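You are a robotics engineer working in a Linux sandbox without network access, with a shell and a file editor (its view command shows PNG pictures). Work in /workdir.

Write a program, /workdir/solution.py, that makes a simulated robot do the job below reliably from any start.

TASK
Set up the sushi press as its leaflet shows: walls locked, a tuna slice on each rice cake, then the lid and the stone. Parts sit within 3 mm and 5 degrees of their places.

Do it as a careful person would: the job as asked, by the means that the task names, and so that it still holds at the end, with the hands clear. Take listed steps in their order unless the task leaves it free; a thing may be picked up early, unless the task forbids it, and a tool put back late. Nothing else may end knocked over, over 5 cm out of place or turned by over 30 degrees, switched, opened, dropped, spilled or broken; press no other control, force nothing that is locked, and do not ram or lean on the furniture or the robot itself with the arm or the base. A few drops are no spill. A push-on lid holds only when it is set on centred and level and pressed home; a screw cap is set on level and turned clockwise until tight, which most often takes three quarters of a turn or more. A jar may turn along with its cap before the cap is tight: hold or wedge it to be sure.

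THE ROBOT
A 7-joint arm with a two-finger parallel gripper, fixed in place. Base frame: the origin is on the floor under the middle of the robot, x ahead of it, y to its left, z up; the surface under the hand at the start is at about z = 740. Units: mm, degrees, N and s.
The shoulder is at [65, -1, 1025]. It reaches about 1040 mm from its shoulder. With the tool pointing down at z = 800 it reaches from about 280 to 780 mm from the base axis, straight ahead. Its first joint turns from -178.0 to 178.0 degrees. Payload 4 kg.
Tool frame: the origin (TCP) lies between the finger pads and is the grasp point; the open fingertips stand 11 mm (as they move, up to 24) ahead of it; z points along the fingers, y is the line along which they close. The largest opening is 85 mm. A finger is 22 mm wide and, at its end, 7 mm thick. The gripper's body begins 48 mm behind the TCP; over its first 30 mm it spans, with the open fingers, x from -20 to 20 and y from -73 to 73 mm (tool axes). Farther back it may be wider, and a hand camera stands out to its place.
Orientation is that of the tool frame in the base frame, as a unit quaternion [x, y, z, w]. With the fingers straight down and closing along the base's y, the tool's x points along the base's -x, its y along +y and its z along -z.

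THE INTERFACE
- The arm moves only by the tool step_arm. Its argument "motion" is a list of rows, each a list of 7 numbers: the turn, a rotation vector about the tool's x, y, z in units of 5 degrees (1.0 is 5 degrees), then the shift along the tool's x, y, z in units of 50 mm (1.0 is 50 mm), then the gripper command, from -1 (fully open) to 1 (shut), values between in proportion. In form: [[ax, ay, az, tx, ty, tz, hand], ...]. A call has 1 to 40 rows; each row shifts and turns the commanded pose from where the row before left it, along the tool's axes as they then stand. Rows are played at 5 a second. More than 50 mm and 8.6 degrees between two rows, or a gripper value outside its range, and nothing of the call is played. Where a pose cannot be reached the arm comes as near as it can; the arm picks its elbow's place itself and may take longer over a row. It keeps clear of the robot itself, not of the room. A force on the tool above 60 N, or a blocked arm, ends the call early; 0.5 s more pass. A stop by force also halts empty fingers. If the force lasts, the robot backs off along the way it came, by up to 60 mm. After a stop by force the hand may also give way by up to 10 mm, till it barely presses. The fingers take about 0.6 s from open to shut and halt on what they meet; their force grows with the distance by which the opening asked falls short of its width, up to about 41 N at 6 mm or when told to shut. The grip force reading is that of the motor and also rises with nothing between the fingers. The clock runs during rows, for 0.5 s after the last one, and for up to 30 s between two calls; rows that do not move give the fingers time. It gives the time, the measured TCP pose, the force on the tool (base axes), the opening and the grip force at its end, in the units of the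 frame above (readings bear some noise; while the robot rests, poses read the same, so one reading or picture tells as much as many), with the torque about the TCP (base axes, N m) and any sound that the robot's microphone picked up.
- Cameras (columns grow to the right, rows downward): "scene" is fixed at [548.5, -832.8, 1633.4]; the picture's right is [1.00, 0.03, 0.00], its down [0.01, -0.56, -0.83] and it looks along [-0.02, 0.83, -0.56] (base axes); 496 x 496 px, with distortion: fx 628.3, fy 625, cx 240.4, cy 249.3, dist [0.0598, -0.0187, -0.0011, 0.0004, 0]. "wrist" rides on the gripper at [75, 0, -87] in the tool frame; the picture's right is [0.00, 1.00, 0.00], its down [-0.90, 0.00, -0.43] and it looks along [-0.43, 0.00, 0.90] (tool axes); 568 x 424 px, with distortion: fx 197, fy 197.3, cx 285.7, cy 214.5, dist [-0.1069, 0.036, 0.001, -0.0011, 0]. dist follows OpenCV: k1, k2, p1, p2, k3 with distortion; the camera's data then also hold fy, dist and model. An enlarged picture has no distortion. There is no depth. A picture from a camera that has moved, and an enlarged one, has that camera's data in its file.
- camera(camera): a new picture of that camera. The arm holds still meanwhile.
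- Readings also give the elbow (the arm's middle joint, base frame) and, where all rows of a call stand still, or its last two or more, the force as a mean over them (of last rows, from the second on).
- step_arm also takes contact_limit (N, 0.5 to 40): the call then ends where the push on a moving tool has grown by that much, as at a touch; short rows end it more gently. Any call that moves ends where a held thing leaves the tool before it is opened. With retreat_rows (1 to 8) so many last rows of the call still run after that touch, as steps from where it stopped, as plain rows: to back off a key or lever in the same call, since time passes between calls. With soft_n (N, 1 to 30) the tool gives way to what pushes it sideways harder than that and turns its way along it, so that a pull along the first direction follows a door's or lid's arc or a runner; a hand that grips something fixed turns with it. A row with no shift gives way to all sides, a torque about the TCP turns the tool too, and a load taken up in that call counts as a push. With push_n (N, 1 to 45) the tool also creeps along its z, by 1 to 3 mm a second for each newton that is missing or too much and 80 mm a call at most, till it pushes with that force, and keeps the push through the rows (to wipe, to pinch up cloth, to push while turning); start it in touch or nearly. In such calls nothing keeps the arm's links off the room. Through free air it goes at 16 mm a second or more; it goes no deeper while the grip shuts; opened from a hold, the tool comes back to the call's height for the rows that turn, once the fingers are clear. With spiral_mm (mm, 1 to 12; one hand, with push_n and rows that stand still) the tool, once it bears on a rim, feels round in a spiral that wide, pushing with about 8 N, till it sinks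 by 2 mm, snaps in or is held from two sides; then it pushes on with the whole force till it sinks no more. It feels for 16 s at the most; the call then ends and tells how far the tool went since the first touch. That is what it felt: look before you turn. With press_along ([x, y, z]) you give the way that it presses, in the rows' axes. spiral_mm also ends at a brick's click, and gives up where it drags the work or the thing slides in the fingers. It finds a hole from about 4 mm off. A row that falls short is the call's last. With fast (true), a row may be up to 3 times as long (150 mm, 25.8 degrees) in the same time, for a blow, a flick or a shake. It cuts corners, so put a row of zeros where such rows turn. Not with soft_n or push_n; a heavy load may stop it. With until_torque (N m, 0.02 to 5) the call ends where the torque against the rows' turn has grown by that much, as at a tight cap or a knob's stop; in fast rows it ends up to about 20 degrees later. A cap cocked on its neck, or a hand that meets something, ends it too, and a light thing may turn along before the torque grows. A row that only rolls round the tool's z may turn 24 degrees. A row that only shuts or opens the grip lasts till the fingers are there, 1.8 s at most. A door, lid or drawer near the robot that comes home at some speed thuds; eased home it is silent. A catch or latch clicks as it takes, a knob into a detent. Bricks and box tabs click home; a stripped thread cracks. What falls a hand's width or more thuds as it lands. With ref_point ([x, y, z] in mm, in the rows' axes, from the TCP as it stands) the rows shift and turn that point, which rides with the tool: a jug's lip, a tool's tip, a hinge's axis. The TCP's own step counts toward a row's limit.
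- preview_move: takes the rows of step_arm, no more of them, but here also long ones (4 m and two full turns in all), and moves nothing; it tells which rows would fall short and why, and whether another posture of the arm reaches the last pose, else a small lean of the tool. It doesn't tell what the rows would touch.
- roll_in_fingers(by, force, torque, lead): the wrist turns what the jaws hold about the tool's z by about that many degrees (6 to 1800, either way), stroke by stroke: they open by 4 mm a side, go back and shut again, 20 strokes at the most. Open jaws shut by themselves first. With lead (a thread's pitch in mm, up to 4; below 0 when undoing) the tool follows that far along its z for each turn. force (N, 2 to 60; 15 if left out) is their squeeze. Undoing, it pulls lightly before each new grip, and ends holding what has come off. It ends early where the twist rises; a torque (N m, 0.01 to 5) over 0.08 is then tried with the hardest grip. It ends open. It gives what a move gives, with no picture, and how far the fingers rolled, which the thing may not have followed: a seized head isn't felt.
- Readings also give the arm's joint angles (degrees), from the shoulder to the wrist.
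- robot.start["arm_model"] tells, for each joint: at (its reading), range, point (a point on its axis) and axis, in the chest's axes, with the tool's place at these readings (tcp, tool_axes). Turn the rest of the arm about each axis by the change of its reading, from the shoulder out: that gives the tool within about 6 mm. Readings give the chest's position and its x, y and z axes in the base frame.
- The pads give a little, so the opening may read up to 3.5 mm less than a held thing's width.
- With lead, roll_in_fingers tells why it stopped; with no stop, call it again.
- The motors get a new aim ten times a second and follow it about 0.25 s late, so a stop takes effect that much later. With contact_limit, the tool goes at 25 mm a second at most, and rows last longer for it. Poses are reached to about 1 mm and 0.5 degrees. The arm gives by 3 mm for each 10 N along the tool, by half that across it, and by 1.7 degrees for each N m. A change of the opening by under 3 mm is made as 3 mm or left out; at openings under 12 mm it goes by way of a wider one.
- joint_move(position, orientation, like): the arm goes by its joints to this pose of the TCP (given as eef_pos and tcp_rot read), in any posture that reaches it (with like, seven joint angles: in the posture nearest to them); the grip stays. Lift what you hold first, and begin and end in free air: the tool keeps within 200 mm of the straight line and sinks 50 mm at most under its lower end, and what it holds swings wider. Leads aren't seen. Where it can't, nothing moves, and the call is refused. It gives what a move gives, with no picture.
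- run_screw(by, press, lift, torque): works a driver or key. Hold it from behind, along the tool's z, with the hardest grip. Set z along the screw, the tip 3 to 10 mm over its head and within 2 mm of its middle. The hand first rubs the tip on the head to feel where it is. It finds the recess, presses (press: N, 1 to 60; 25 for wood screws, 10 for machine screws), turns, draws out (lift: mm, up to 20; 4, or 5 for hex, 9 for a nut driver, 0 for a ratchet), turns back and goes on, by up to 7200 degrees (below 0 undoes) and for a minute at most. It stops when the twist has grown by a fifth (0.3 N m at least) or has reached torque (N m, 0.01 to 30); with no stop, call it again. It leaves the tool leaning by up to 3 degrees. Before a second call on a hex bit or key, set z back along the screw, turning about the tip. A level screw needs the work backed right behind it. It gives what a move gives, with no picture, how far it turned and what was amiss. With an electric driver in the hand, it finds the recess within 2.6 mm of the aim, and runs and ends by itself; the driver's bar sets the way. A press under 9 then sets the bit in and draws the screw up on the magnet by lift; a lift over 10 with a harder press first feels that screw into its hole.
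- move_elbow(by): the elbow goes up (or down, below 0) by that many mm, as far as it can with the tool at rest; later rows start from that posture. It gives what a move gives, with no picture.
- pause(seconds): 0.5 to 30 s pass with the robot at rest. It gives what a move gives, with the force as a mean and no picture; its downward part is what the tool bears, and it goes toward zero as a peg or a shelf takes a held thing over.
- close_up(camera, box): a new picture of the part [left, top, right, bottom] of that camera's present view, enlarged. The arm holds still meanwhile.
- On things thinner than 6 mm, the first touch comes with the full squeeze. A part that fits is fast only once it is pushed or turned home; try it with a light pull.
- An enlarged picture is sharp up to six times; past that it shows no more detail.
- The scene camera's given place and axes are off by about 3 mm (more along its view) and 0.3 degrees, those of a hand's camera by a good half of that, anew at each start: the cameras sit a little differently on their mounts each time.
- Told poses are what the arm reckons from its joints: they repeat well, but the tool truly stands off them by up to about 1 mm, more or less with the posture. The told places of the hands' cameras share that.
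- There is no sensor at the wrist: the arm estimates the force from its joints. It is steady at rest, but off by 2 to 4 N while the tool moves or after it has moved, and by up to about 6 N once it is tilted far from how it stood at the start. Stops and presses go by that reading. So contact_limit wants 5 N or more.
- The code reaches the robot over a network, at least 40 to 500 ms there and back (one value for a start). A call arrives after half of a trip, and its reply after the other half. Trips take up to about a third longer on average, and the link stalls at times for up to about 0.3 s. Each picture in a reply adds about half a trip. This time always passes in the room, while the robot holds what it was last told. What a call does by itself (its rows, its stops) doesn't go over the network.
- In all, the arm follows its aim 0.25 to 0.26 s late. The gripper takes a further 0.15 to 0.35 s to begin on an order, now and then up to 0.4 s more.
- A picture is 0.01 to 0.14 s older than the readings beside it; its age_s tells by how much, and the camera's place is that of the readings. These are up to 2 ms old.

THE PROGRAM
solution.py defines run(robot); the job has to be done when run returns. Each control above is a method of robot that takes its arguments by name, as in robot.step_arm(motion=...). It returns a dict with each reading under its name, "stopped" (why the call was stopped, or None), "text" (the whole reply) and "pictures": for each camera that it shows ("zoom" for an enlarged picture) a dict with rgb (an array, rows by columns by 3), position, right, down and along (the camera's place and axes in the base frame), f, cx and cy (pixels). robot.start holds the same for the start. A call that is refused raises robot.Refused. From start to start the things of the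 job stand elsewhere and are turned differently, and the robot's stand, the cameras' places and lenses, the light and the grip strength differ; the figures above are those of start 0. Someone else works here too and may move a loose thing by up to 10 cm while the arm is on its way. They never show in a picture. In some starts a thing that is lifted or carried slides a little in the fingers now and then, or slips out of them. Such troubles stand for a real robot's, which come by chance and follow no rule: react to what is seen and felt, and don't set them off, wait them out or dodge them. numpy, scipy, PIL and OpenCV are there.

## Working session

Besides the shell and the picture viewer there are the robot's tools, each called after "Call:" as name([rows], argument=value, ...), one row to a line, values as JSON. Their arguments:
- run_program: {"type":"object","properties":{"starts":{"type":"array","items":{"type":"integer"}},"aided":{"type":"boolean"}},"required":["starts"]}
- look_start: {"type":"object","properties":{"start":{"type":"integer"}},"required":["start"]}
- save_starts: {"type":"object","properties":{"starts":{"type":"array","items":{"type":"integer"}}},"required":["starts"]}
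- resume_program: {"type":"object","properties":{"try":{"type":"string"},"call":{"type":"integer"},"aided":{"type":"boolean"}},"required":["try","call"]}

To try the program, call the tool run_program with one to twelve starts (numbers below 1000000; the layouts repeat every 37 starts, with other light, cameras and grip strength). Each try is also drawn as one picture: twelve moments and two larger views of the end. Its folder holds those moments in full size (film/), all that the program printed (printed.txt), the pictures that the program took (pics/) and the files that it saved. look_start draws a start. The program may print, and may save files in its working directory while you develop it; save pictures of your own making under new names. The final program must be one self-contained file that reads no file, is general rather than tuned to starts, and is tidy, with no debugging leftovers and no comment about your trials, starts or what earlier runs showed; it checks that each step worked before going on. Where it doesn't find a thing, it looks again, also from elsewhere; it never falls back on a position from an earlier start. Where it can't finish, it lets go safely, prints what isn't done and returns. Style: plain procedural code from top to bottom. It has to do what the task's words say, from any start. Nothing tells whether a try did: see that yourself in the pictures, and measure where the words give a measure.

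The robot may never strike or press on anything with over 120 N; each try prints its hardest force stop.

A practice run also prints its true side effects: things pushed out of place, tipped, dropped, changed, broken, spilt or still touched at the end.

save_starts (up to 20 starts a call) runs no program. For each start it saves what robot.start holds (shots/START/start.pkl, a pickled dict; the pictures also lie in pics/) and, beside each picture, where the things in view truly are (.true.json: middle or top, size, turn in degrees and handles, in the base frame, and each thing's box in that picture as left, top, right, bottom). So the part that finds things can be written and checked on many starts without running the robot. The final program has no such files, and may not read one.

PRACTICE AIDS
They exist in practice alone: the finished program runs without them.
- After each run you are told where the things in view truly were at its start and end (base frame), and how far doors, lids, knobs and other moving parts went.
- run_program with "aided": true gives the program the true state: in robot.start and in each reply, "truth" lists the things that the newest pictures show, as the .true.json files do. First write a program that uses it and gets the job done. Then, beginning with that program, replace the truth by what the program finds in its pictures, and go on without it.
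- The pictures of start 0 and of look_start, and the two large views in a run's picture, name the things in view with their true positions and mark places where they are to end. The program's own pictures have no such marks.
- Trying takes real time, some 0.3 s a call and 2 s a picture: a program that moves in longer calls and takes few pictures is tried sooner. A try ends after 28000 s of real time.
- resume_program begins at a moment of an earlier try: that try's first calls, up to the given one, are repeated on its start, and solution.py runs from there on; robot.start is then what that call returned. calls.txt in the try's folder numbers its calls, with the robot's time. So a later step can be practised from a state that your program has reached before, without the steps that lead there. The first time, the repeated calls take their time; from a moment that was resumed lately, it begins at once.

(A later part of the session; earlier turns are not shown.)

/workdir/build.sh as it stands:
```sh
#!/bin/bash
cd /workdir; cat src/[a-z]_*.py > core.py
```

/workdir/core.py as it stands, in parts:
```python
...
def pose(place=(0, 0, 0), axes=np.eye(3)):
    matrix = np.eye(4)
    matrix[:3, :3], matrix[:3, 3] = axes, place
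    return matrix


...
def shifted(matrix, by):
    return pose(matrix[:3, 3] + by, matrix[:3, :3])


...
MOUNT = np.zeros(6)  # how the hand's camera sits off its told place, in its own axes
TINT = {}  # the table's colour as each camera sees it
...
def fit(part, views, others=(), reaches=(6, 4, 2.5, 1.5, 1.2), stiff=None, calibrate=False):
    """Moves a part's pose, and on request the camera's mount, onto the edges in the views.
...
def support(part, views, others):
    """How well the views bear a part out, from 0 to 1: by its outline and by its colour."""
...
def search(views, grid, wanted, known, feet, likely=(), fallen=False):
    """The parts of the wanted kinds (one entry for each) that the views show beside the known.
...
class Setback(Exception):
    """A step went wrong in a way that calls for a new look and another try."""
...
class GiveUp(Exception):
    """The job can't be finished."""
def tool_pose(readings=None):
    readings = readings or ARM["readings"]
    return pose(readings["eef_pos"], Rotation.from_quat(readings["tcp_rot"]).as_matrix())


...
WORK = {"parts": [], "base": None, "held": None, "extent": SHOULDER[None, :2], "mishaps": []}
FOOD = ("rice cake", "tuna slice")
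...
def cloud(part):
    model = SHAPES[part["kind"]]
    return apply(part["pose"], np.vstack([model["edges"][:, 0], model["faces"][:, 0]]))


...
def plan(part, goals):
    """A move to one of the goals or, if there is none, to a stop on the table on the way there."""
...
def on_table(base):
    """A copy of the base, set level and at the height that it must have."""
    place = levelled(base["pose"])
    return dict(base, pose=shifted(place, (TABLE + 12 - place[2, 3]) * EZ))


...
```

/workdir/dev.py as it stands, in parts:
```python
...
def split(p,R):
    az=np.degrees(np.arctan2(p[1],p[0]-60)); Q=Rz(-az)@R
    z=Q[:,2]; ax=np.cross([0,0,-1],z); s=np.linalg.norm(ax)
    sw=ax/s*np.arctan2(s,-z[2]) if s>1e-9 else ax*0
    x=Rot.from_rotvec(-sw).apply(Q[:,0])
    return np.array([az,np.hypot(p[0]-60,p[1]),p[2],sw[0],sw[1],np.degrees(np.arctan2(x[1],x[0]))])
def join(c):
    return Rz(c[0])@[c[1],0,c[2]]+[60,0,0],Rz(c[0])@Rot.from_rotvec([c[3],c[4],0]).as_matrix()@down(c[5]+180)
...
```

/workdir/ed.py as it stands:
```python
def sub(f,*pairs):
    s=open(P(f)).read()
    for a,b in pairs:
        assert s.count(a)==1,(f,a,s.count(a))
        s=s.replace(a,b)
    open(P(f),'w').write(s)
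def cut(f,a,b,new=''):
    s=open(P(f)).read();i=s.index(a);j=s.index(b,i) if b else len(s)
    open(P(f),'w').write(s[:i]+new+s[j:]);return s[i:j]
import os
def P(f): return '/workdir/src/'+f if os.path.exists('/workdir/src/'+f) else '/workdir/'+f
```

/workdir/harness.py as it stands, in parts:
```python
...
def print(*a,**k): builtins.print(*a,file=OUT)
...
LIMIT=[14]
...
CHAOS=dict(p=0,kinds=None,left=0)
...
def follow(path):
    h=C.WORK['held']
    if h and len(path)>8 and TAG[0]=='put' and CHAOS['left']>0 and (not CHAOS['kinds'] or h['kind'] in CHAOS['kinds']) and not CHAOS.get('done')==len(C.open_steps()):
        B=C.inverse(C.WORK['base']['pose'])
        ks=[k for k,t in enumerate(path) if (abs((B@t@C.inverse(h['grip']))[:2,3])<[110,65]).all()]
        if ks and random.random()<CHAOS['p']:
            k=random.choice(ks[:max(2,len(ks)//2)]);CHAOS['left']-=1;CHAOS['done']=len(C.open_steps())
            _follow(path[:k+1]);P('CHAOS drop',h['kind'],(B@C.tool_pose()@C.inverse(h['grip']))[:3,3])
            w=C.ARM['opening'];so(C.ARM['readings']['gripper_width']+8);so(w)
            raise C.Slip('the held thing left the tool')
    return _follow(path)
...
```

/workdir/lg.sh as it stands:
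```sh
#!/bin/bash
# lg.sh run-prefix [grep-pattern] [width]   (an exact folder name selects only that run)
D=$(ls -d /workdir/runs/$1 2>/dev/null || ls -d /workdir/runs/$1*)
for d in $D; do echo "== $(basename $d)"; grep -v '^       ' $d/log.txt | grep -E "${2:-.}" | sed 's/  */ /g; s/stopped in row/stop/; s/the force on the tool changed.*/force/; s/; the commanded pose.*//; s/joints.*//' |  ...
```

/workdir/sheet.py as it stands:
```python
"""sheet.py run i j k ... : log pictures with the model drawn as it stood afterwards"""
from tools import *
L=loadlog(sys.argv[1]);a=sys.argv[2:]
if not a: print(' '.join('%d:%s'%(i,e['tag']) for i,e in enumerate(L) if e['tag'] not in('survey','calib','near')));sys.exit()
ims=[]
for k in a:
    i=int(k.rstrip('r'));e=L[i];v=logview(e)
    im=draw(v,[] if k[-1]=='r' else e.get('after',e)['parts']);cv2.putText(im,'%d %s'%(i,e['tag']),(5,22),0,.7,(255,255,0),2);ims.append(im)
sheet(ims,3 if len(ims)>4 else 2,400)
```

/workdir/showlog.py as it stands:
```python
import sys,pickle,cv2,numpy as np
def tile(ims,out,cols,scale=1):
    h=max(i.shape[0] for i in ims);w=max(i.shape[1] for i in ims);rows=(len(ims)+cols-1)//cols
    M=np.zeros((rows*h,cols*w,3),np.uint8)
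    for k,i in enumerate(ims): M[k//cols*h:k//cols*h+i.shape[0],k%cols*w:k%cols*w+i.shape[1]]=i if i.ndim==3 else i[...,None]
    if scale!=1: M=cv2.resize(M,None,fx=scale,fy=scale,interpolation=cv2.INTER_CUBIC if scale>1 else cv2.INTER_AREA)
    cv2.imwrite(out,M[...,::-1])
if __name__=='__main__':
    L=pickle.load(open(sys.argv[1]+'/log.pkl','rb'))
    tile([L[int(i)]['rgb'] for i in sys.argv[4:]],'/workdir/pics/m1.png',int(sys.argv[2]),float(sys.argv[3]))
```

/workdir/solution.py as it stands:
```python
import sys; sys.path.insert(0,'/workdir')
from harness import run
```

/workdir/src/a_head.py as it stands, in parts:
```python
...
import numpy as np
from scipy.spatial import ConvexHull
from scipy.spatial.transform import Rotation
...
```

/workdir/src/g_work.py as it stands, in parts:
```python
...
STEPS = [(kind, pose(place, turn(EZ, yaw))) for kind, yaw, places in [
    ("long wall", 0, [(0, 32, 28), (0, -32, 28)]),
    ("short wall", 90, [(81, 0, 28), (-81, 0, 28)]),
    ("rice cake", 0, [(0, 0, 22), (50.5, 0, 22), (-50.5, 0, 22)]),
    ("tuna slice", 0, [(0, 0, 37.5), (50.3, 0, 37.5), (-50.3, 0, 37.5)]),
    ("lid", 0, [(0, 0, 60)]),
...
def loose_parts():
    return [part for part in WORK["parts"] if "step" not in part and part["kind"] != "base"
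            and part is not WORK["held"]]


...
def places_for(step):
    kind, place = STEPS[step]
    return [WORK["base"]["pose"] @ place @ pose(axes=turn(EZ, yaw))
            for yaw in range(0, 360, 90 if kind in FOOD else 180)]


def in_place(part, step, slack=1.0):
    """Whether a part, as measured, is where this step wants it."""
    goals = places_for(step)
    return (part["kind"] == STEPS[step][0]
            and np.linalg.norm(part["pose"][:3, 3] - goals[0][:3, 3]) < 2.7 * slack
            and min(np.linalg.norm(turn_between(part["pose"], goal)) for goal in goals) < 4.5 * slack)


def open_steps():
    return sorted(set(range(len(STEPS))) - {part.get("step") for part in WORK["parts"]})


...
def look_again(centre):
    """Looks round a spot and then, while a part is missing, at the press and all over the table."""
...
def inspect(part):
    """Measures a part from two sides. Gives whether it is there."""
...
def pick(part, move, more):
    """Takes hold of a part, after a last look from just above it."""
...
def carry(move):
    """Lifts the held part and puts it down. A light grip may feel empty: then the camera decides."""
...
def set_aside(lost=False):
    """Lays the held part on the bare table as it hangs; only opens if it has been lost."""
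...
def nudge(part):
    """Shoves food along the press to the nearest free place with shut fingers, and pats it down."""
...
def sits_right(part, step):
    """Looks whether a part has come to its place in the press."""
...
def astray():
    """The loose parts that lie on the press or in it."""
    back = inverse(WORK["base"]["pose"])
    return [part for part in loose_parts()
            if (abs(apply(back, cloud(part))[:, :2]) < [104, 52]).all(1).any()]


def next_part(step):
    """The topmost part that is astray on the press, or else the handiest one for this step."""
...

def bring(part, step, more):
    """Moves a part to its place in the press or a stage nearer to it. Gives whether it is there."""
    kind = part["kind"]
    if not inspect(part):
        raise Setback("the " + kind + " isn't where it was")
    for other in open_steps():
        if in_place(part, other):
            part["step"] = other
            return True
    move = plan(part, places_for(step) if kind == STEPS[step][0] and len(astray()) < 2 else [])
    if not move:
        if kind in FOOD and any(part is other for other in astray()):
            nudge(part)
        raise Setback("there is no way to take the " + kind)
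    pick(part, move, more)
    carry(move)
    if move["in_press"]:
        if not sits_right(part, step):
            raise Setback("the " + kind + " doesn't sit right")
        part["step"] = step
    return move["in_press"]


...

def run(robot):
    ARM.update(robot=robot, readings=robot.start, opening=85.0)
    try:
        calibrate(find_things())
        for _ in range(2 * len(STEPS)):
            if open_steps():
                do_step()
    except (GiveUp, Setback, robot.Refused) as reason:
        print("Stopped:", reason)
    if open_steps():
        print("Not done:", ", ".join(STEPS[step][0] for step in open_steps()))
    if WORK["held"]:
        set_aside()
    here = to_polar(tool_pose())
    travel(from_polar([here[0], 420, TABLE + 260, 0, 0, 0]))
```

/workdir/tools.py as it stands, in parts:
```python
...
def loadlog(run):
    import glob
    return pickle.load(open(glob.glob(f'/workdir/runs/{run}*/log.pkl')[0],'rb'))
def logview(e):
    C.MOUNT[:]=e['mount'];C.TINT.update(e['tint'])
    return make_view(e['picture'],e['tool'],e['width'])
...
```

View /tmp/a.png

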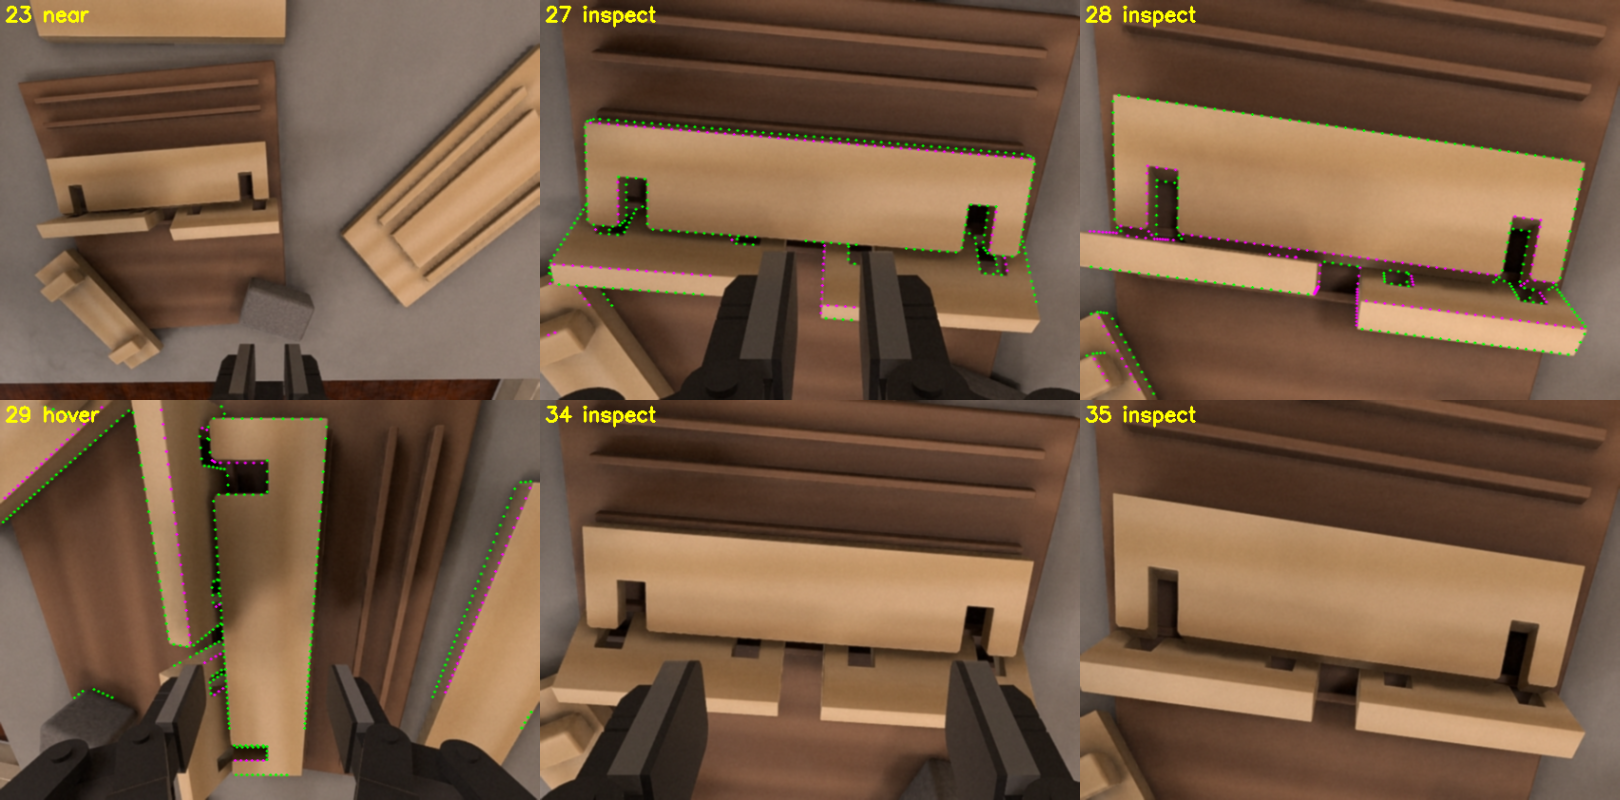

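```bash
cd /workdir && export OMP_NUM_THREADS=1 && python3 - <<'E'
from ed import *
cut('g_work.py','def bring(part, step, more):','def run(robot)','''def neighbours(part):
    """The loose parts that may keep a finger from this one, the nearest first."""
    gaps = [(KDTree(cloud(part)).query(cloud(other))[0].min(), other)
            for other in loose_parts() if other is not part]
    return [other for gap, other in sorted(gaps, key=lambda entry: entry[0]) if gap < 24]


def choose_move(part, step):
    """A part and its move: this part or, if it is hemmed in, a neighbour that makes room for it."""
    options = []
    for other in [part] + neighbours(part):
        if other is part or inspect(other):
            due = other["kind"] == STEPS[step][0] and len(astray()) < 2
            move = plan(other, places_for(step) if due else [])
            if move and move["opening"] - move["width"] > 7:
                return other, move
            options += [(other, move)] * bool(move)
    if options:
        return options[0]
    if part["kind"] in FOOD and any(part is other for other in astray()):
        nudge(part)
    raise Setback("there is no way to take the " + part["kind"])


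def do_step():
    """Brings the next part to its place in the press, by as many moves and tries as that takes."""
    part, trouble, more, WORK["mishaps"] = None, None, 0, []
    for _ in range(20):
        try:
            if WORK["held"]:
                set_aside(lost=isinstance(trouble, Slip))
                more = min(more + 0.4, 1.2)
            if trouble and part:
                part["doubted"] = True
                look_again(part["pose"][:3, 3])
            step, part, trouble = open_steps()[0], None, None
            part = next_part(step)
            if not inspect(part):
                raise Setback("the " + part["kind"] + " isn't where it was")
            for other in open_steps():
                if in_place(part, other):
                    part["step"] = other
                    return
            part, move = choose_move(part, step)
            pick(part, move, more)
            carry(move)
            if move["in_press"]:
                if not sits_right(part, step):
                    raise Setback("the " + part["kind"] + " doesn't sit right")
                part["step"] = step
                return
        except Setback as reason:
            print("Trying again:", reason)
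            trouble = reason
            if not isinstance(reason, Slip):
                WORK["mishaps"].append(tool_pose())
    raise GiveUp("the " + STEPS[open_steps()[0]][0] + " can't be brought to its place")


''')
sub('a_head.py',('import ConvexHull','import ConvexHull, KDTree'))
E
./build.sh
N=400 ./lg.sh 028_start10 . 150 | grep -B6 -A1 "doesn't show" | cut -c1-140
python3 - <<'E'
import glob,re,numpy as np,collections
for pat in ('runs/02[246]*','runs/02[78]*'):
  D=collections.defaultdict(list);G=collections.defaultdict(list)
  for d in sorted(glob.glob(pat)):
    for l in open(d+'/log.txt'):
        m=re.search(r'inspect (\w+)',l)
        if m: kind=m[1]
        m=re.search(r'opening (4[2-4]\.\d+) -> (\S+) (\S+)',l)
        if m and kind in('rice','tuna'): D[kind].append(float(m[3]))
        m=re.search(r'GRIP (\w+) \S+ (\S+) (\S+)',l)
        if m: G[m[1]].append([float(m[2]),float(m[3])])
  for k in D: print(pat,k,len(D[k]),'>4N:',[f for f in D[k] if f>4],'grip',np.mean(G[k],0).round(2),np.std(G[k],0).round(2))
E
```

```text
[ 234.6] feel short -0.31 side [-0.13 -0.83 0.31] F [-2.3, -0.9, 1.2] 
[ 234.6] hover [665.98 143.07 754.93] yaw 128.21 tilt 0.00 s0.90 TRUE-fit [ 0. -0.1 -0.9] yaw -52 tilt 0 
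[ 235.8] opening 48.6 -> 48.7 0.0
[ 236.8] opening 44.4 -> 45.3 1.0
[ 240.0] GRIP rice 44.4 45.3 1.2
[ 245.4] in hand False s0.08 TRUE-fit [ 45.7 -20.3 -54.6] yaw -23 tilt 0 slid(tool) [0. 0. 0.] [0. 0. 0.] w 43.7 f 0.0 
Trying again: the rice cake doesn't show in the fingers
[ 245.4] in hand False s0.05 TRUE-fit [ 45.7 -20.3 -54.6] yaw -23 tilt 0 slid(tool) [0. 0. 0.] [0. 0. 0.] w 43.7 f 0.0 
runs/02[246]* rice 44 >4N: [4.7, 10.0] grip [44.35  1.44] [0.65 0.65]
runs/02[246]* tuna 36 >4N: [5.1, 16.9, 19.4, 4.7] grip [45.21  1.66] [0.38 0.68]
runs/02[78]* rice 42 >4N: [9.9, 9.2, 16.3, 4.7, 5.6, 5.5] grip [44.73  1.19] [0.38 0.4 ]
runs/02[78]* tuna 35 >4N: [17.0] grip [45.29  1.7 ] [0.19 0.42]
```

```bash
cd /workdir && N=400 ./lg.sh 028_start10 "inspect rice|GRIP" 110; python3 - <<'E'
import glob,re,numpy as np
for d in sorted(glob.glob('runs/02[78]*')):
    out=[];kind='';n=0
    for l in open(d+'/log.txt'):
        m=re.search(r'inspect (\w+)',l)
        if m: kind=m[1]
        m=re.search(r'in hand True.*slid\(tool\) \[(.*?)\] \[(.*?)\]',l)
        if m:
            v=np.array(m[1].split(),float);r=np.array(m[2].split(),float)
            if np.linalg.norm(v)>2.5 or np.linalg.norm(r)>3: out.append('%s%.0f/%.0f'%(kind,v[2],r[1]))
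        if 'STILL True' in l: out.append(kind+':held')
        if 'Trying' in l and ('left the' in l or "show in" in l): out.append(kind+':LOST')
    print(d[5:],' '.join(out))
E
```

```text
== 028_start10
[ 198.5] inspect rice cake True [722.68 188.01 754.81] yaw 128.18 tilt 0.00 s0.95
[ 210.9] GRIP rice 44.4 45.0 1.0
[ 228.0] inspect rice cake True [666.21 143.27 754.97] yaw 128.11 tilt 0.00 s0.94
[ 240.0] GRIP rice 44.4 45.3 1.2
[ 267.1] inspect rice cake True [665.25 144.7 754.85] yaw 38.28 tilt 0.00 s0.95
[ 282.0] GRIP rice 44.0 45.0 1.4
[ 300.9] inspect rice cake True [779.48 232.65 754.35] yaw 128.23 tilt 0.00 s0.86
[ 312.7] GRIP rice 44.4 45.3 1.3
[ 346.9] GRIP tuna 44.5 45.3 1.8
[ 378.0] GRIP tuna 44.5 45.3 1.7
[ 409.8] GRIP tuna 44.5 45.3 1.7
027_start19 long4/-0
027_start23 long:LOST long6/-1 long4/-0 tuna5/0
027_start4 long4/-0 long4/0 rice:LOST
027_start5 rice:LOST rice:LOST
027_start6 rice9/0 rice:LOST rice:LOST
027_start8 
028_start10 rice:LOST
028_start12 
028_start13 
028_start14 long:LOST long8/-8 long:LOST stone7/-1
028_start23 long:LOST long:LOST
028_start59 
```

```bash
cd /workdir && python3 - <<'E'
from ed import *
sub('harness.py',("        if ks and random.random()<CHAOS['p']:\n            k=random.choice(ks[:max(2,len(ks)//2)])",
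"        ks=ks[:max(2,len(ks)*2//3)] if random.random()<CHAOS.get('press',.6) else list(range(2,min(len(path),10)))\n        if ks and random.random()<CHAOS['p']:\n            k=random.choice(ks)"),
("h and len(path)>8 and TAG[0]=='put'","h and len(path)>8 and TAG[0]=='put' and sys._getframe(1).f_code.co_name=='travel'"))
E
cat > solution_chaos.py <<'E'
import sys; sys.path.insert(0,'/workdir')
import harness
from harness import run
harness.CHAOS.update(p=.55,left=7,kinds=None);harness.LIMIT[0]=26
E
cp solution_chaos.py solution.py; grep -n "wrap('put'" harness.py
```

```text
55:wrap('put',None,tag('put'))
```

Call:
run_program(starts=[15,16,17,18,20,21], aided=true)

```text
start 15: the program ran to its end; ended at 143 s after 136 calls; force stops 0; side effects: none; picture: runs/029_start15/film.png
truly, at the start (base frame, mm): press base middle [481.0, 345.0, 752.0], turned -53.0 degrees; long press wall middle [337.0, 607.0, 772.0], turned -50.0 degrees; short press wall middle [225.0, 480.0, 772.0], turned -148.0 degrees; long press wall middle [303.0, 578.0, 772.0], turned -50.0 degrees; short press wall middle [307.0, 503.0, 772.0], turned -50.0 degrees; rice cake middle [568.0, 164.0, 754.0], turned -41.0 degrees; tuna slice middle [628.0, 111.0, 749.0], turned -41.0 degrees; rice cake middle [616.0, 218.0, 754.0], turned -41.0 degrees; tuna slice middle [676.0, 165.0, 749.0], turned -41.0 degrees; rice cake middle [664.0, 272.0, 754.0], turned -41.0 degrees; tuna slice middle [724.0, 219.0, 749.0], turned -41.0 degrees; press lid middle [131.0, 588.0, 765.0], turned -87.0 degrees; press stone middle [289.0, 420.0, 770.0], turned -7.0 degrees; draining board middle [260.0, 542.0, 747.0], turned -50.0 degrees; grinder nut middle [48.0, 769.0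, 893.0], turned -45.0 degrees
truly, at the end (base frame, mm): press base middle [481.0, 345.0, 752.0], turned -53.0 degrees; long press wall middle [337.0, 607.0, 772.0], turned -50.0 degrees; short press wall middle [225.0, 480.0, 772.0], turned -148.0 degrees; long press wall middle [303.0, 578.0, 772.0], turned -50.0 degrees; short press wall middle [307.0, 503.0, 772.0], turned -50.0 degrees; rice cake middle [568.0, 164.0, 754.0], turned -41.0 degrees; tuna slice middle [628.0, 111.0, 749.0], turned -41.0 degrees; rice cake middle [616.0, 218.0, 754.0], turned -41.0 degrees; tuna slice middle [676.0, 165.0, 749.0], turned -41.0 degrees; rice cake middle [664.0, 272.0, 754.0], turned -41.0 degrees; tuna slice middle [724.0, 219.0, 749.0], turned -41.0 degrees; press lid middle [131.0, 588.0, 765.0], turned -87.0 degrees; press stone middle [289.0, 420.0, 770.0], turned -7.0 degrees; sushi plate middle [646.0, 192.0, 744.0], turned -41.0 degrees
[140] Stopped: the base can't be measured
[140] Not done: long wall, long wall, short wall, short wall, rice cake, rice cake, rice cake, t

start 16: the program ran to its end; ended at 826 s after 718 calls; force stops 0; side effects: none; picture: runs/029_start16/film.png
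truly, at the start (base frame, mm): press base middle [569.0, 356.0, 752.0], turned -48.0 degrees; long press wall middle [423.0, 575.0, 772.0], turned -42.0 degrees; short press wall middle [318.0, 547.0, 772.0], turned -42.0 degrees; long press wall middle [393.0, 541.0, 772.0], turned -42.0 degrees; short press wall middle [408.0, 468.0, 772.0], turned -42.0 degrees; rice cake middle [635.0, 173.0, 754.0], turned -45.0 degrees; tuna slice middle [692.0, 117.0, 749.0], turned -45.0 degrees; rice cake middle [686.0, 224.0, 754.0], turned -45.0 degrees; tuna slice middle [743.0, 168.0, 749.0], turned -45.0 degrees; rice cake middle [737.0, 275.0, 754.0], turned -45.0 degrees; tuna slice middle [793.0, 219.0, 749.0], turned -45.0 degrees; press lid middle [274.0, 448.0, 765.0], turned 133.0 degrees; press stone middle [399.0, 353.0, 769.0], turned -80.0 degrees; draining board middle [357.0, 500.0, 747.0], turned -42.0 degrees; grinder nut middle [154.0, 734.0, 893.0], turned -45.0 degrees; grinder head middle [154.0, 734.0, 865.0], turned -45.0 degrees
truly, at the end (base frame, mm): press base middle [568.0, 355.0, 752.0], turned -49.0 degrees; long press wall middle [592.0, 376.0, 780.0], turned 131.0 degrees; short press wall middle [621.0, 294.0, 780.0], turned -139.0 degrees; long press wall middle [544.0, 334.0, 780.0], turned 131.0 degrees; short press wall middle [515.0, 417.0, 780.0], turned 41.0 degrees; press lid middle [568.0, 355.0, 812.0], turned 131.0 degrees; press stone middle [567.0, 356.0, 834.0], turned -49.0 degrees; draining board middle [346.0, 511.0, 747.0], turned -47.0 degrees; sushi plate middle [714.0, 196.0, 744.0], turned -45.0 degrees
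[165] Trying again: the held thing left the tool
[268] Trying again: the short wall doesn't sit right
[306] Trying again: the held thing left the tool
[509] Trying again: the rice cake doesn't show in the fingers
[585] Trying again: the held thing left the tool
[712] Trying again: the held thing left the tool
[768] Trying again: the held thing left the tool

start 17: the program ran to its end; ended at 960 s after 550 calls; force stops 0; side effects: none; picture: runs/029_start17/film.png
truly, at the start (base frame, mm): press base middle [480.0, 386.0, 752.0], turned -167.0 degrees; long press wall middle [341.0, 614.0, 772.0], turned -52.0 degrees; short press wall middle [234.0, 606.0, 772.0], turned -52.0 degrees; long press wall middle [306.0, 587.0, 772.0], turned -52.0 degrees; short press wall middle [308.0, 512.0, 772.0], turned -52.0 degrees; rice cake middle [569.0, 187.0, 754.0], turned -39.0 degrees; tuna slice middle [631.0, 136.0, 749.0], turned -39.0 degrees; rice cake middle [614.0, 243.0, 754.0], turned -39.0 degrees; tuna slice middle [676.0, 192.0, 749.0], turned -39.0 degrees; rice cake middle [659.0, 298.0, 754.0], turned -39.0 degrees; tuna slice middle [722.0, 248.0, 749.0], turned -39.0 degrees; press lid middle [173.0, 542.0, 765.0], turned 165.0 degrees; press stone middle [260.0, 442.0, 770.0], turned 38.0 degrees; sushi plate middle [645.0, 217.0, 744.0], turned -39.0 degrees
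truly, at the end (base frame, mm): press base middle [480.0, 386.0, 752.0], turned -167.0 degrees; long press wall middle [473.0, 417.0, 780.0], turned -167.0 degrees; short press wall middle [234.0, 606.0, 772.0], turned -52.0 degrees; long press wall middle [487.0, 354.0, 780.0], turned -167.0 degrees; short press wall middle [449.0, 473.0, 746.0], turned -169.0 degrees; rice cake middle [569.0, 187.0, 754.0], turned -39.0 degrees; tuna slice middle [631.0, 136.0, 749.0], turned -39.0 degrees; rice cake middle [614.0, 243.0, 754.0], turned -39.0 degrees; tuna slice middle [676.0, 192.0, 749.0], turned -39.0 degrees; rice cake middle [659.0, 298.0, 754.0], turned -39.0 degrees; tuna slice middle [722.0, 248.0, 749.0], turned -39.0 degrees; press lid middle [173.0, 542.0, 765.0], turned 165.0 degrees; press stone middle [260.0, 442.0, 770.0], turned 38.0 degrees; draining board middle [263.0, 553.0, 747.0], turned -52.0 degrees
[123] Trying again: the held thing left the tool
[278] Trying again: the held thing left the tool
[311] Trying again: there is no way to take the short wall
[346] Trying again: there is no way to take the short wall
[379] Trying again: there is no way to take the short wall
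[411] Trying again: there is no way to take the short wall
[442] Trying again: there is no way to take the short wall
[474] Trying again: there is no way to take the short wall
[506] Trying again: there is no way to take the short wall
[540] Trying again: there is no way to take the short wall
[573] Trying again: there is no way to take the short wall
[613] Trying again: there is no way to take the short wall
[652] Trying again: there is no way to take the short wall
[686] Trying again: there is no way to take the short wall
[724] Trying again: there is no way to take the short wall
[759] Trying again: there is no way to take the short wall
[794] Trying again: there is no way to take the short wall
[836] Trying again: there is no way to take the short wall
[875] Trying again: there is no way to take the short wall
[911] Trying again: there is no way to take the short wall
[953] Trying again: there is no way to take the short wall
[953] Stopped: the short wall can't be brought to its place
[953] Not done: short wall, short wall, rice cake, rice cake, rice cake, tuna slice, tuna slice,

start 18: the program ran to its end; ended at 902 s after 777 calls; force stops 0; side effects: none; picture: runs/029_start18/film.png
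truly, at the start (base frame, mm): press base middle [623.0, 290.0, 752.0], turned -60.0 degrees; long press wall middle [472.0, 519.0, 772.0], turned -43.0 degrees; short press wall middle [332.0, 584.0, 764.0], turned 32.0 degrees; long press wall middle [441.0, 486.0, 772.0], turned -43.0 degrees; short press wall middle [454.0, 412.0, 772.0], turned -43.0 degrees; rice cake middle [682.0, 34.0, 754.0], turned -33.0 degrees; tuna slice middle [749.0, -10.0, 749.0], turned -33.0 degrees; rice cake middle [721.0, 95.0, 754.0], turned -33.0 degrees; tuna slice middle [788.0, 50.0, 749.0], turned -33.0 degrees; rice cake middle [761.0, 155.0, 754.0], turned -33.0 degrees; tuna slice middle [828.0, 111.0, 749.0], turned -33.0 degrees; press lid middle [304.0, 389.0, 765.0], turned 166.0 degrees; press stone middle [400.0, 298.0, 770.0], turned -160.0 degrees; draining board middle [404.0, 446.0, 747.0], turned -43.0 degrees
truly, at the end (base frame, mm): press base middle [624.0, 291.0, 752.0], turned -59.0 degrees; long press wall middle [652.0, 307.0, 780.0], turned 121.0 degrees; short press wall middle [666.0, 221.0, 780.0], turned 31.0 degrees; long press wall middle [597.0, 274.0, 780.0], turned 121.0 degrees; short press wall middle [583.0, 361.0, 780.0], turned 31.0 degrees; rice cake middle [598.0, 334.0, 774.0], turned 31.0 degrees; tuna slice middle [600.0, 335.0, 789.0], turned 29.0 degrees; press lid middle [625.0, 290.0, 812.0], turned 121.0 degrees; press stone middle [623.0, 292.0, 833.0], turned -60.0 degrees; draining board middle [404.0, 447.0, 747.0], turned -43.0 degrees; sushi plate middle [755.0, 72.0, 744.0], turned -33.0 degrees
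[187] Trying again: the held thing left the tool
[322] Trying again: the held thing left the tool
[418] Trying again: the arm doesn't get to its pose
[420] Trying again: stopped in row 5: the arm was blocked (hand on something outside); the comma
[572] Trying again: the held thing left the tool
[646] Trying again: the held thing left the tool
[711] Trying again: the held thing left the tool
[792] Trying again: stopped in row 12: the held thing left the tool; the commanded pose is now t
[858] Trying again: the held thing left the tool

start 20: the program ran to its end; ended at 759 s after 644 calls; force stops 0; side effects: none; picture: runs/029_start20/film.png
truly, at the start (base frame, mm): press base middle [495.0, 268.0, 752.0], turned 80.0 degrees; long press wall middle [370.0, 504.0, 772.0], turned -45.0 degrees; short press wall middle [264.0, 483.0, 772.0], turned -45.0 degrees; long press wall middle [338.0, 472.0, 772.0], turned -45.0 degrees; short press wall middle [349.0, 398.0, 772.0], turned -45.0 degrees; rice cake middle [570.0, 72.0, 754.0], turned -43.0 degrees; tuna slice middle [629.0, 17.0, 749.0], turned -43.0 degrees; rice cake middle [620.0, 124.0, 754.0], turned -43.0 degrees; tuna slice middle [678.0, 69.0, 749.0], turned -43.0 degrees; rice cake middle [669.0, 176.0, 754.0], turned -43.0 degrees; tuna slice middle [727.0, 121.0, 749.0], turned -43.0 degrees; press lid middle [176.0, 415.0, 765.0], turned -134.0 degrees; press stone middle [264.0, 332.0, 770.0], turned -17.0 degrees; draining board middle [299.0, 433.0, 747.0], turned -45.0 degrees; grinder nut middle [83.0, 663.0, 893.0], turned -45.0 degrees; grinder head middle [83.0, 663.0, 865.0], turned -45.0 degrees
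truly, at the end (base frame, mm): press base middle [493.0, 268.0, 752.0], turned 80.0 degrees; long press wall middle [576.0, 253.0, 746.0], turned -100.0 degrees; short press wall middle [714.0, 310.0, 764.0], turned -150.0 degrees; long press wall middle [461.0, 273.0, 780.0], turned 80.0 degrees; short press wall middle [327.0, 366.0, 758.0], turned -36.0 degrees; rice cake middle [570.0, 72.0, 754.0], turned -43.0 degrees; tuna slice middle [629.0, 17.0, 749.0], turned -43.0 degrees; rice cake middle [553.0, 470.0, 750.0], turned -90.0 degrees; tuna slice middle [678.0, 69.0, 749.0], turned -43.0 degrees; rice cake middle [669.0, 176.0, 754.0], turned -43.0 degrees; tuna slice middle [727.0, 121.0, 749.0], turned -43.0 degrees; press lid middle [176.0, 415.0, 765.0], turned -134.0 degrees; press stone middle [264.0, 332.0, 770.0], turned -18.0 degrees; draining board middle [299.0, 433.0, 747.0], turned -45.0 degrees; sushi plate middle [649.0, 96.0, 744.0], turned -43.0 degrees
[96] Trying again: the held thing left the tool
[259] Trying again: stopped in row 4: the held thing left the tool; the commanded pose is now th
[312] Trying again: the short wall doesn't show in the fingers
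[330] The long wall has left its place
[410] Trying again: the held thing left the tool
[473] Trying again: there is no way to take the long wall
[494] Trying again: there is no way to take the long wall
[513] Trying again: there is no way to take the long wall
[531] Trying again: there is no way to take the long wall
[549] Trying again: there is no way to take the long wall
[570] Trying again: there is no way to take the long wall
[590] Trying again: there is no way to take the long wall
[609] Trying again: there is no way to take the long wall
[628] Trying again: there is no way to take the long wall
[648] Trying again: there is no way to take the long wall
[667] Trying again: there is no way to take the long wall
[688] Trying again: there is no way to take the long wall
[708] Trying again: there is no way to take the long wall
[730] Trying again: there is no way to take the long wall
[751] Trying again: there is no way to take the long wall
[751] Stopped: the long wall can't be brought to its place
[751] Not done: long wall, short wall, short wall, rice cake, rice cake, rice cake, tuna slice,

start 21: the program ran to its end; ended at 947 s after 743 calls; force stops 0; side effects: none; picture: runs/029_start21/film.png
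truly, at the start (base frame, mm): press base middle [527.0, -95.0, 752.0], turned 22.0 degrees; long press wall middle [521.0, 178.0, 772.0], turned -99.0 degrees; short press wall middle [441.0, 251.0, 772.0], turned -99.0 degrees; long press wall middle [477.0, 185.0, 772.0], turned -99.0 degrees; short press wall middle [423.0, 132.0, 772.0], turned -99.0 degrees; rice cake middle [440.0, -314.0, 754.0], turned -91.0 degrees; tuna slice middle [439.0, -394.0, 749.0], turned -91.0 degrees; rice cake middle [512.0, -315.0, 754.0], turned -91.0 degrees; tuna slice middle [511.0, -395.0, 749.0], turned -91.0 degrees; rice cake middle [584.0, -316.0, 754.0], turned -91.0 degrees; tuna slice middle [583.0, -396.0, 749.0], turned -91.0 degrees; press lid middle [362.0, 311.0, 765.0], turned -126.0 degrees; press stone middle [343.0, 96.0, 770.0], turned 94.0 degrees; draining board middle [422.0, 193.0, 747.0], turned -99.0 degrees; box leaflet middle [842.0, 90.0, 873.0], turned -90.0 degrees
truly, at the end (base frame, mm): press base middle [524.0, -118.0, 752.0], turned 13.0 degrees; long press wall middle [531.0, -149.0, 780.0], turned 13.0 degrees; short press wall middle [603.0, -100.0, 780.0], turned 103.0 degrees; long press wall middle [517.0, -86.0, 780.0], turned -167.0 degrees; short press wall middle [542.0, -23.0, 759.0], turned 103.0 degrees; rice cake middle [440.0, -314.0, 754.0], turned -91.0 degrees; tuna slice middle [439.0, -394.0, 749.0], turned -91.0 degrees; rice cake middle [512.0, -315.0, 754.0], turned -91.0 degrees; tuna slice middle [511.0, -395.0, 749.0], turned -91.0 degrees; rice cake middle [584.0, -316.0, 754.0], turned -91.0 degrees; tuna slice middle [583.0, -396.0, 749.0], turned -91.0 degrees; press lid middle [362.0, 311.0, 765.0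], turned -126.0 degrees; press stone middle [343.0, 96.0, 770.0], turned 94.0 degrees; sushi plate middle [512.0, -355.0, 744.0], turned -91.0 degrees
[91] Trying again: the held thing left the tool
[138] Trying again: the long wall isn't where it was
[197] Trying again: the held thing left the tool
[342] Trying again: the held thing left the tool
[479] Trying again: the short wall isn't where it was
[506] Trying again: the short wall isn't where it was
[529] Trying again: there is no way to take the short wall
[553] Trying again: the short wall isn't where it was
[574] Trying again: the short wall isn't where it was
[597] Trying again: the short wall isn't where it was
[619] Trying again: the short wall isn't where it was
[652] Trying again: the short wall isn't where it was
[676] Trying again: the short wall isn't where it was
[703] Trying again: there is no way to take the short wall
[725] Trying again: the short wall isn't where it was
[759] Trying again: the fingers met something beside the short wall
[771] Trying again: the short wall isn't where it was
[795] Trying again: the short wall isn't where it was
[816] Trying again: the short wall isn't where it was
[838] Trying again: the short wall isn't where it was
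[859] Trying again: the short wall isn't where it was
[887] Trying again: the short wall isn't where it was
[910] Trying again: the short wall isn't where it was
[942] Trying again: the short wall isn't where it was
[942] Stopped: the short wall can't be brought to its place
[942] Not done: short wall, rice cake, rice cake, rice cake, tuna slice, tuna slice, tuna slice,
```

```bash
cd /workdir && python3 sm.py 029 | sed 's/<held thing left tool> //g'
```

```text
029_start15 <Stopped: base can't be measured> <Not done: long wall, long wall, short wall>  real 125 s cpu 23 s, pictures 44
029_start16 0:0.3/0 1:0.5/0 DROP 2:0.3/0 DROP held 3:2.7/1! <short wall doesn't sit right> DROP via via 4:0.4/0 KICK7.8 5:0.6/0 DROP held <rice cake doesn't show in fingers> 6:0.6/0 DROP 7:0.3/0 8:1.0/1 9:0.9/0 DROP 10:0.7/0 DROP 11:1.2/0  real 678 s cpu 88 s, pictures 148
029_start17 0:0.3/0 DROP via via 1:0.1/0 DROP <there is no way to take short wall> <there is no way to take short wall> <there is no way to take short wall> <there is no way to take short wall> <there is no way to take short wall> <there is no way to take short wall> <there is no way to take short wall> <there is no way to take short wall> <there is no way to take short wall> <there is no way to take short wall> <there is no way to take short wall> <there is no way to take short wall> <there is no way to take short wall> <there is no way to take short wall> <there is no way to take short wall> <there is no way to take short wall> <there is no way to take short wall> <there is no way to take short wall> <there is no way to take short wall> <Stopped: short wall can't be brought to it> <Not done: short wall, short wall, rice cak>  real 1037 s cpu 499 s, pictures 162
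029_start18 0:0.3/0 1:0.8/0 2:0.9/0 DROP 3:0.2/0 4:0.7/1 5:1.7/1 DROP via KICK14.4 via held <arm doesn't get to its pose> <row 5: arm was blocked (hand on something > J J held 6:0.8/0 7:0.9/0 KICK18.3 DROP 8:0.7/1 KICK17.6 DROP 9:1.8/0 DROP via <row 12: held thing left tool> 10:1.3/1 DROP 11:1.0/1  real 706 s cpu 73 s, pictures 157
029_start20 DROP via via 0:0.9/0 1:0.6/0 <row 4: held thing left tool> DROP held <short wall doesn't show in fingers> held <The long wall has left its place> via via DROP via <there is no way to take long wall> <there is no way to take long wall> <there is no way to take long wall> <there is no way to take long wall> <there is no way to take long wall> <there is no way to take long wall> <there is no way to take long wall> <there is no way to take long wall> <there is no way to take long wall> <there is no way to take long wall> <there is no way to take long wall> <there is no way to take long wall> <there is no way to take long wall> <there is no way to take long wall> <there is no way to take long wall> <Stopped: long wall can't be brought to its> <Not done: long wall, short wall, short wal>  real 682 s cpu 190 s, pictures 172
029_start21 DROP 0:0.8/0 via <long wall isn't where it was> via DROP via J via 1:0.6/0 DROP 2:0.9/0 via <short wall isn't where it was> <short wall isn't where it was> <there is no way to take short wall> <short wall isn't where it was> <short wall isn't where it was> <short wall isn't where it was> <short wall isn't where it was> <short wall isn't where it was> <short wall isn't where it was> <there is no way to take short wall> <short wall isn't where it was> <fingers met something beside short wall> <short wall isn't where it was> <short wall isn't where it was> <short wall isn't where it was> <short wall isn't where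 it was> <short wall isn't where it was> <short wall isn't where it was> <short wall isn't where it was> <short wall isn't where it was> <Stopped: short wall can't be brought to it> <Not done: short wall, rice cake, rice cake>  real 937 s cpu 365 s, pictures 214
```

```bash
cd /workdir; grep -v '^       ' runs/029_start15/log.txt | cut -c1-150 | head -12; grep -m2 " base " runs/029_start15/log.txt | cut -c1-100; python3 sheet.py 029_start15 14 15 16 17 18 19
```

```text
[  28.1] missing []
[  74.5]   press True [482.61 349.23 752.3 ] yaw 127.17 tilt 0.02 s0.97
[  74.5] look_near [483.07 349.09 752.89] cpu 2
[  74.5] missing []
[ 107.0]   press True [482.63 349.38 752.36] yaw 127.25 tilt 0.01 s0.97
[ 107.0] look_near [482.61 349.23 752.3 ] cpu 2
[ 107.0] missing []
[ 139.9]   press True [483.12 348.82 751.82] yaw 127.10 tilt 0.01 s0.96
[ 139.9] look_near [482.63 349.38 752.36] cpu 2
[ 139.9] missing []
Stopped: the base can't be measured
Not done: long wall, long wall, short wall, short wall, rice cake, rice cake, rice cake, tuna slice, tuna slice, tuna slice, lid, stone
       base [483.07 349.09 752.89] yaw 127.25 tilt 0.99 s0.88
       base [482.61 349.23 752.3 ] yaw 127.17 tilt 0.02 s0.88
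```

View /tmp/a.png

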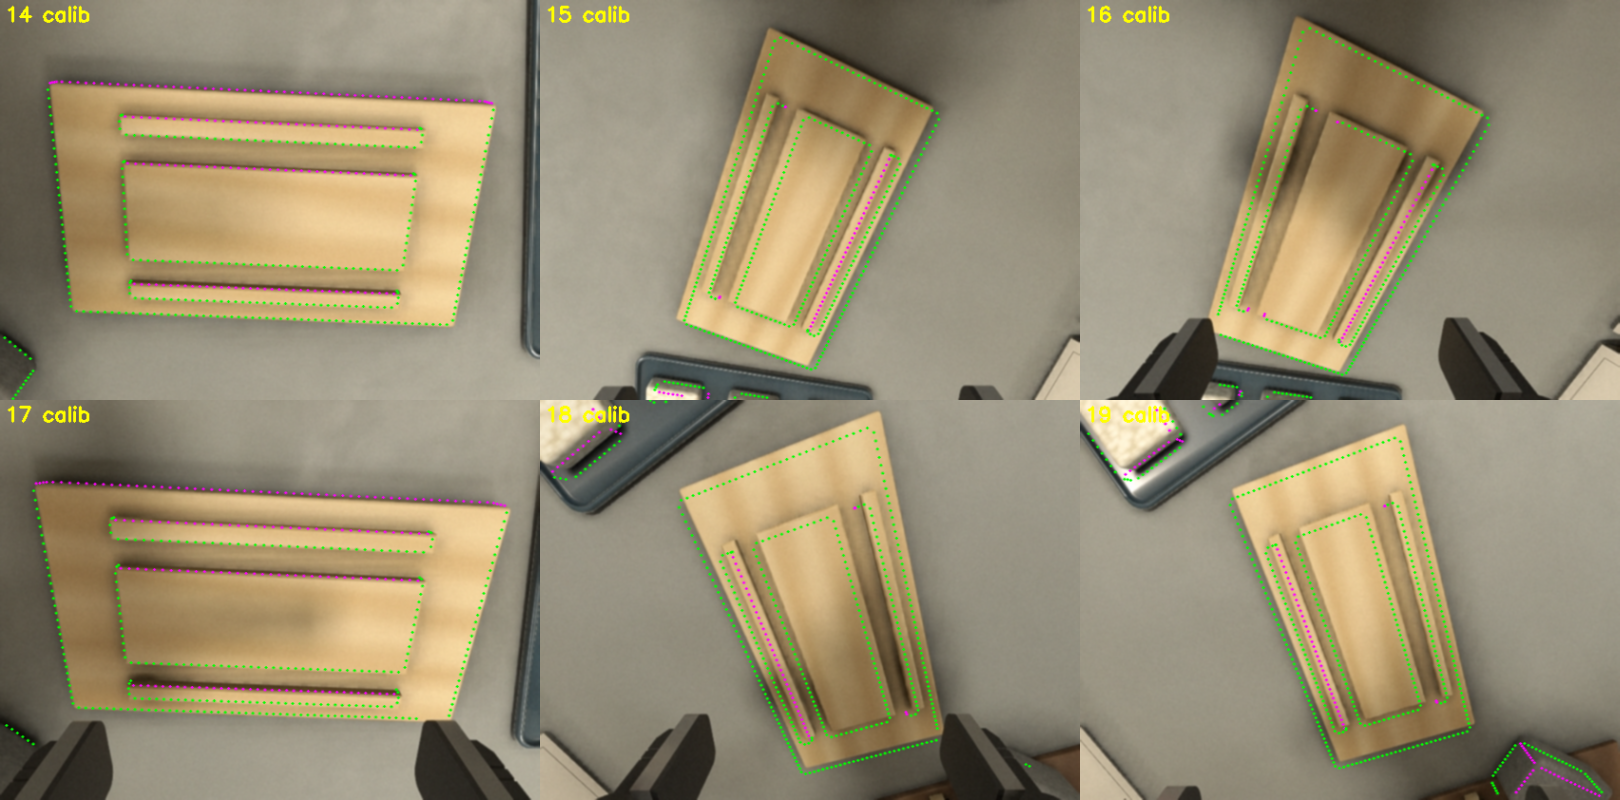

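```bash
cd /workdir && export OMP_NUM_THREADS=1 OPENBLAS_NUM_THREADS=1 && grep -h "mount" runs/02[6-9]*/log.txt | sed 's/.*mount//; s/base.*//' | python3 -c "
import sys,numpy as np
A=np.array([[float(v) for v in l.strip(' []\n').split()] for l in sys.stdin]);print(len(A),A.std(0).round(2),abs(A).max(0))"
cat > t11.py <<'E'
"""calibration convergence under synthetic mount errors"""
from tools import *
import glob,time
R={'old':(5,4,3,2,1.5,1.2,1,1),'a':(12,9,7,5,4,3,2,1.5,1.2,1,1),'b':(20,16,12,9,7,5,4,3,2,1.5,1.2,1,1),'c':(16,16,12,12,9,7,5,4,3,2,1.5,1.2,1,1)}
rng=np.random.default_rng(int(sys.argv[1]));res={k:[] for k in R}
for run in sys.argv[2:]:
    L=loadlog(run);idx=[i for i,e in enumerate(L) if e['tag']=='calib'][:6]
    e=L[idx[0]];C.TINT.update(e['tint']);V0=[logview(L[i]) for i in idx]
    ref=L[idx[-1]+1]['mount'] if np.any(L[idx[-1]+1]['mount']) else np.array([0,0,0,0,4.5,0.])
    for t in range(4):
        d=rng.normal(size=3);d*=[1,1,.7];d=d/np.linalg.norm(d)*rng.uniform(5,8)-ref[3:]*(t>0)
        if t==0:d*=0
        V=[dict(v,told=v['told']@pose(-d)) for v in V0]
        parts=[dict(p) for p in e['parts']];sh=V[0]['told'][:3,3]-V0[0]['told'][:3,3]
        for p in parts:p['pose']=shifted(p['pose'],sh)
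        base=[p for p in parts if p['kind']=='base'][0];others=[p for p in parts if p is not base]
        for k,r in R.items():
            C.MOUNT[:]=0;tr=on_table(base);fit(tr,V,others,r,[0.2,0.2,5,9,9,0.1],True)
            res[k].append(min(support(tr,[v],others) for v in V))
            if t==0 and k=='c': print(run,C.MOUNT.round(2),ref.round(2))
for k in R: print(k,' '.join('%.2f'%v for v in res[k]))
E
(python3 t11.py 1 029_start15 029_start16 029_start18 & python3 t11.py 2 029_start21 028_start12 027_start8; wait) | cut -c1-160
```

```text
23 [0.09 0.07 0.04 1.04 0.82 2.06] [0.2  0.24 0.09 1.75 3.16 6.13]
029_start15 [-0.09  0.02 -0.    0.52  2.58  3.  ] [0.  0.  0.  0.  4.5 0. ]
029_start16 [-0.13  0.01 -0.    0.45  0.66 -4.81] [-0.13  0.01 -0.    0.45  0.66 -4.81]
029_start18 [-0.01 -0.04 -0.01 -0.77  3.17 -4.23] [-0.01 -0.04 -0.01 -0.77  3.16 -4.23]
old 0.43 0.44 0.45 0.25 0.93 0.94 0.20 0.46 0.72 0.14 0.32 0.23
a 0.96 0.96 0.44 0.96 0.94 0.94 0.94 0.94 0.72 0.71 0.31 0.51
b 0.96 0.96 0.97 0.96 0.94 0.94 0.94 0.94 0.72 0.72 0.75 0.77
c 0.96 0.96 0.97 0.96 0.94 0.94 0.94 0.94 0.72 0.72 0.75 0.77
029_start21 [-0.06 -0.09 -0.06  1.31  1.39 -0.41] [-0.06 -0.09 -0.06  1.31  1.39 -0.41]
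028_start12 [-0.04 -0.05 -0.03  0.29  0.19 -0.52] [-0.04 -0.05 -0.03  0.29  0.19 -0.52]
027_start8 [ 0.09 -0.06 -0.04  1.1   1.99 -1.97] [ 0.09 -0.05 -0.04  1.1   2.   -1.96]
old 0.97 0.28 0.97 0.13 0.94 0.23 0.34 0.56 0.93 0.94 0.32 0.29
a 0.97 0.97 0.97 0.97 0.94 0.48 0.56 0.29 0.93 0.93 0.93 0.93
b 0.97 0.97 0.97 0.97 0.94 0.94 0.94 0.94 0.93 0.94 0.93 0.93
c 0.97 0.97 0.97 0.97 0.94 0.94 0.94 0.94 0.94 0.94 0.93 0.93
```

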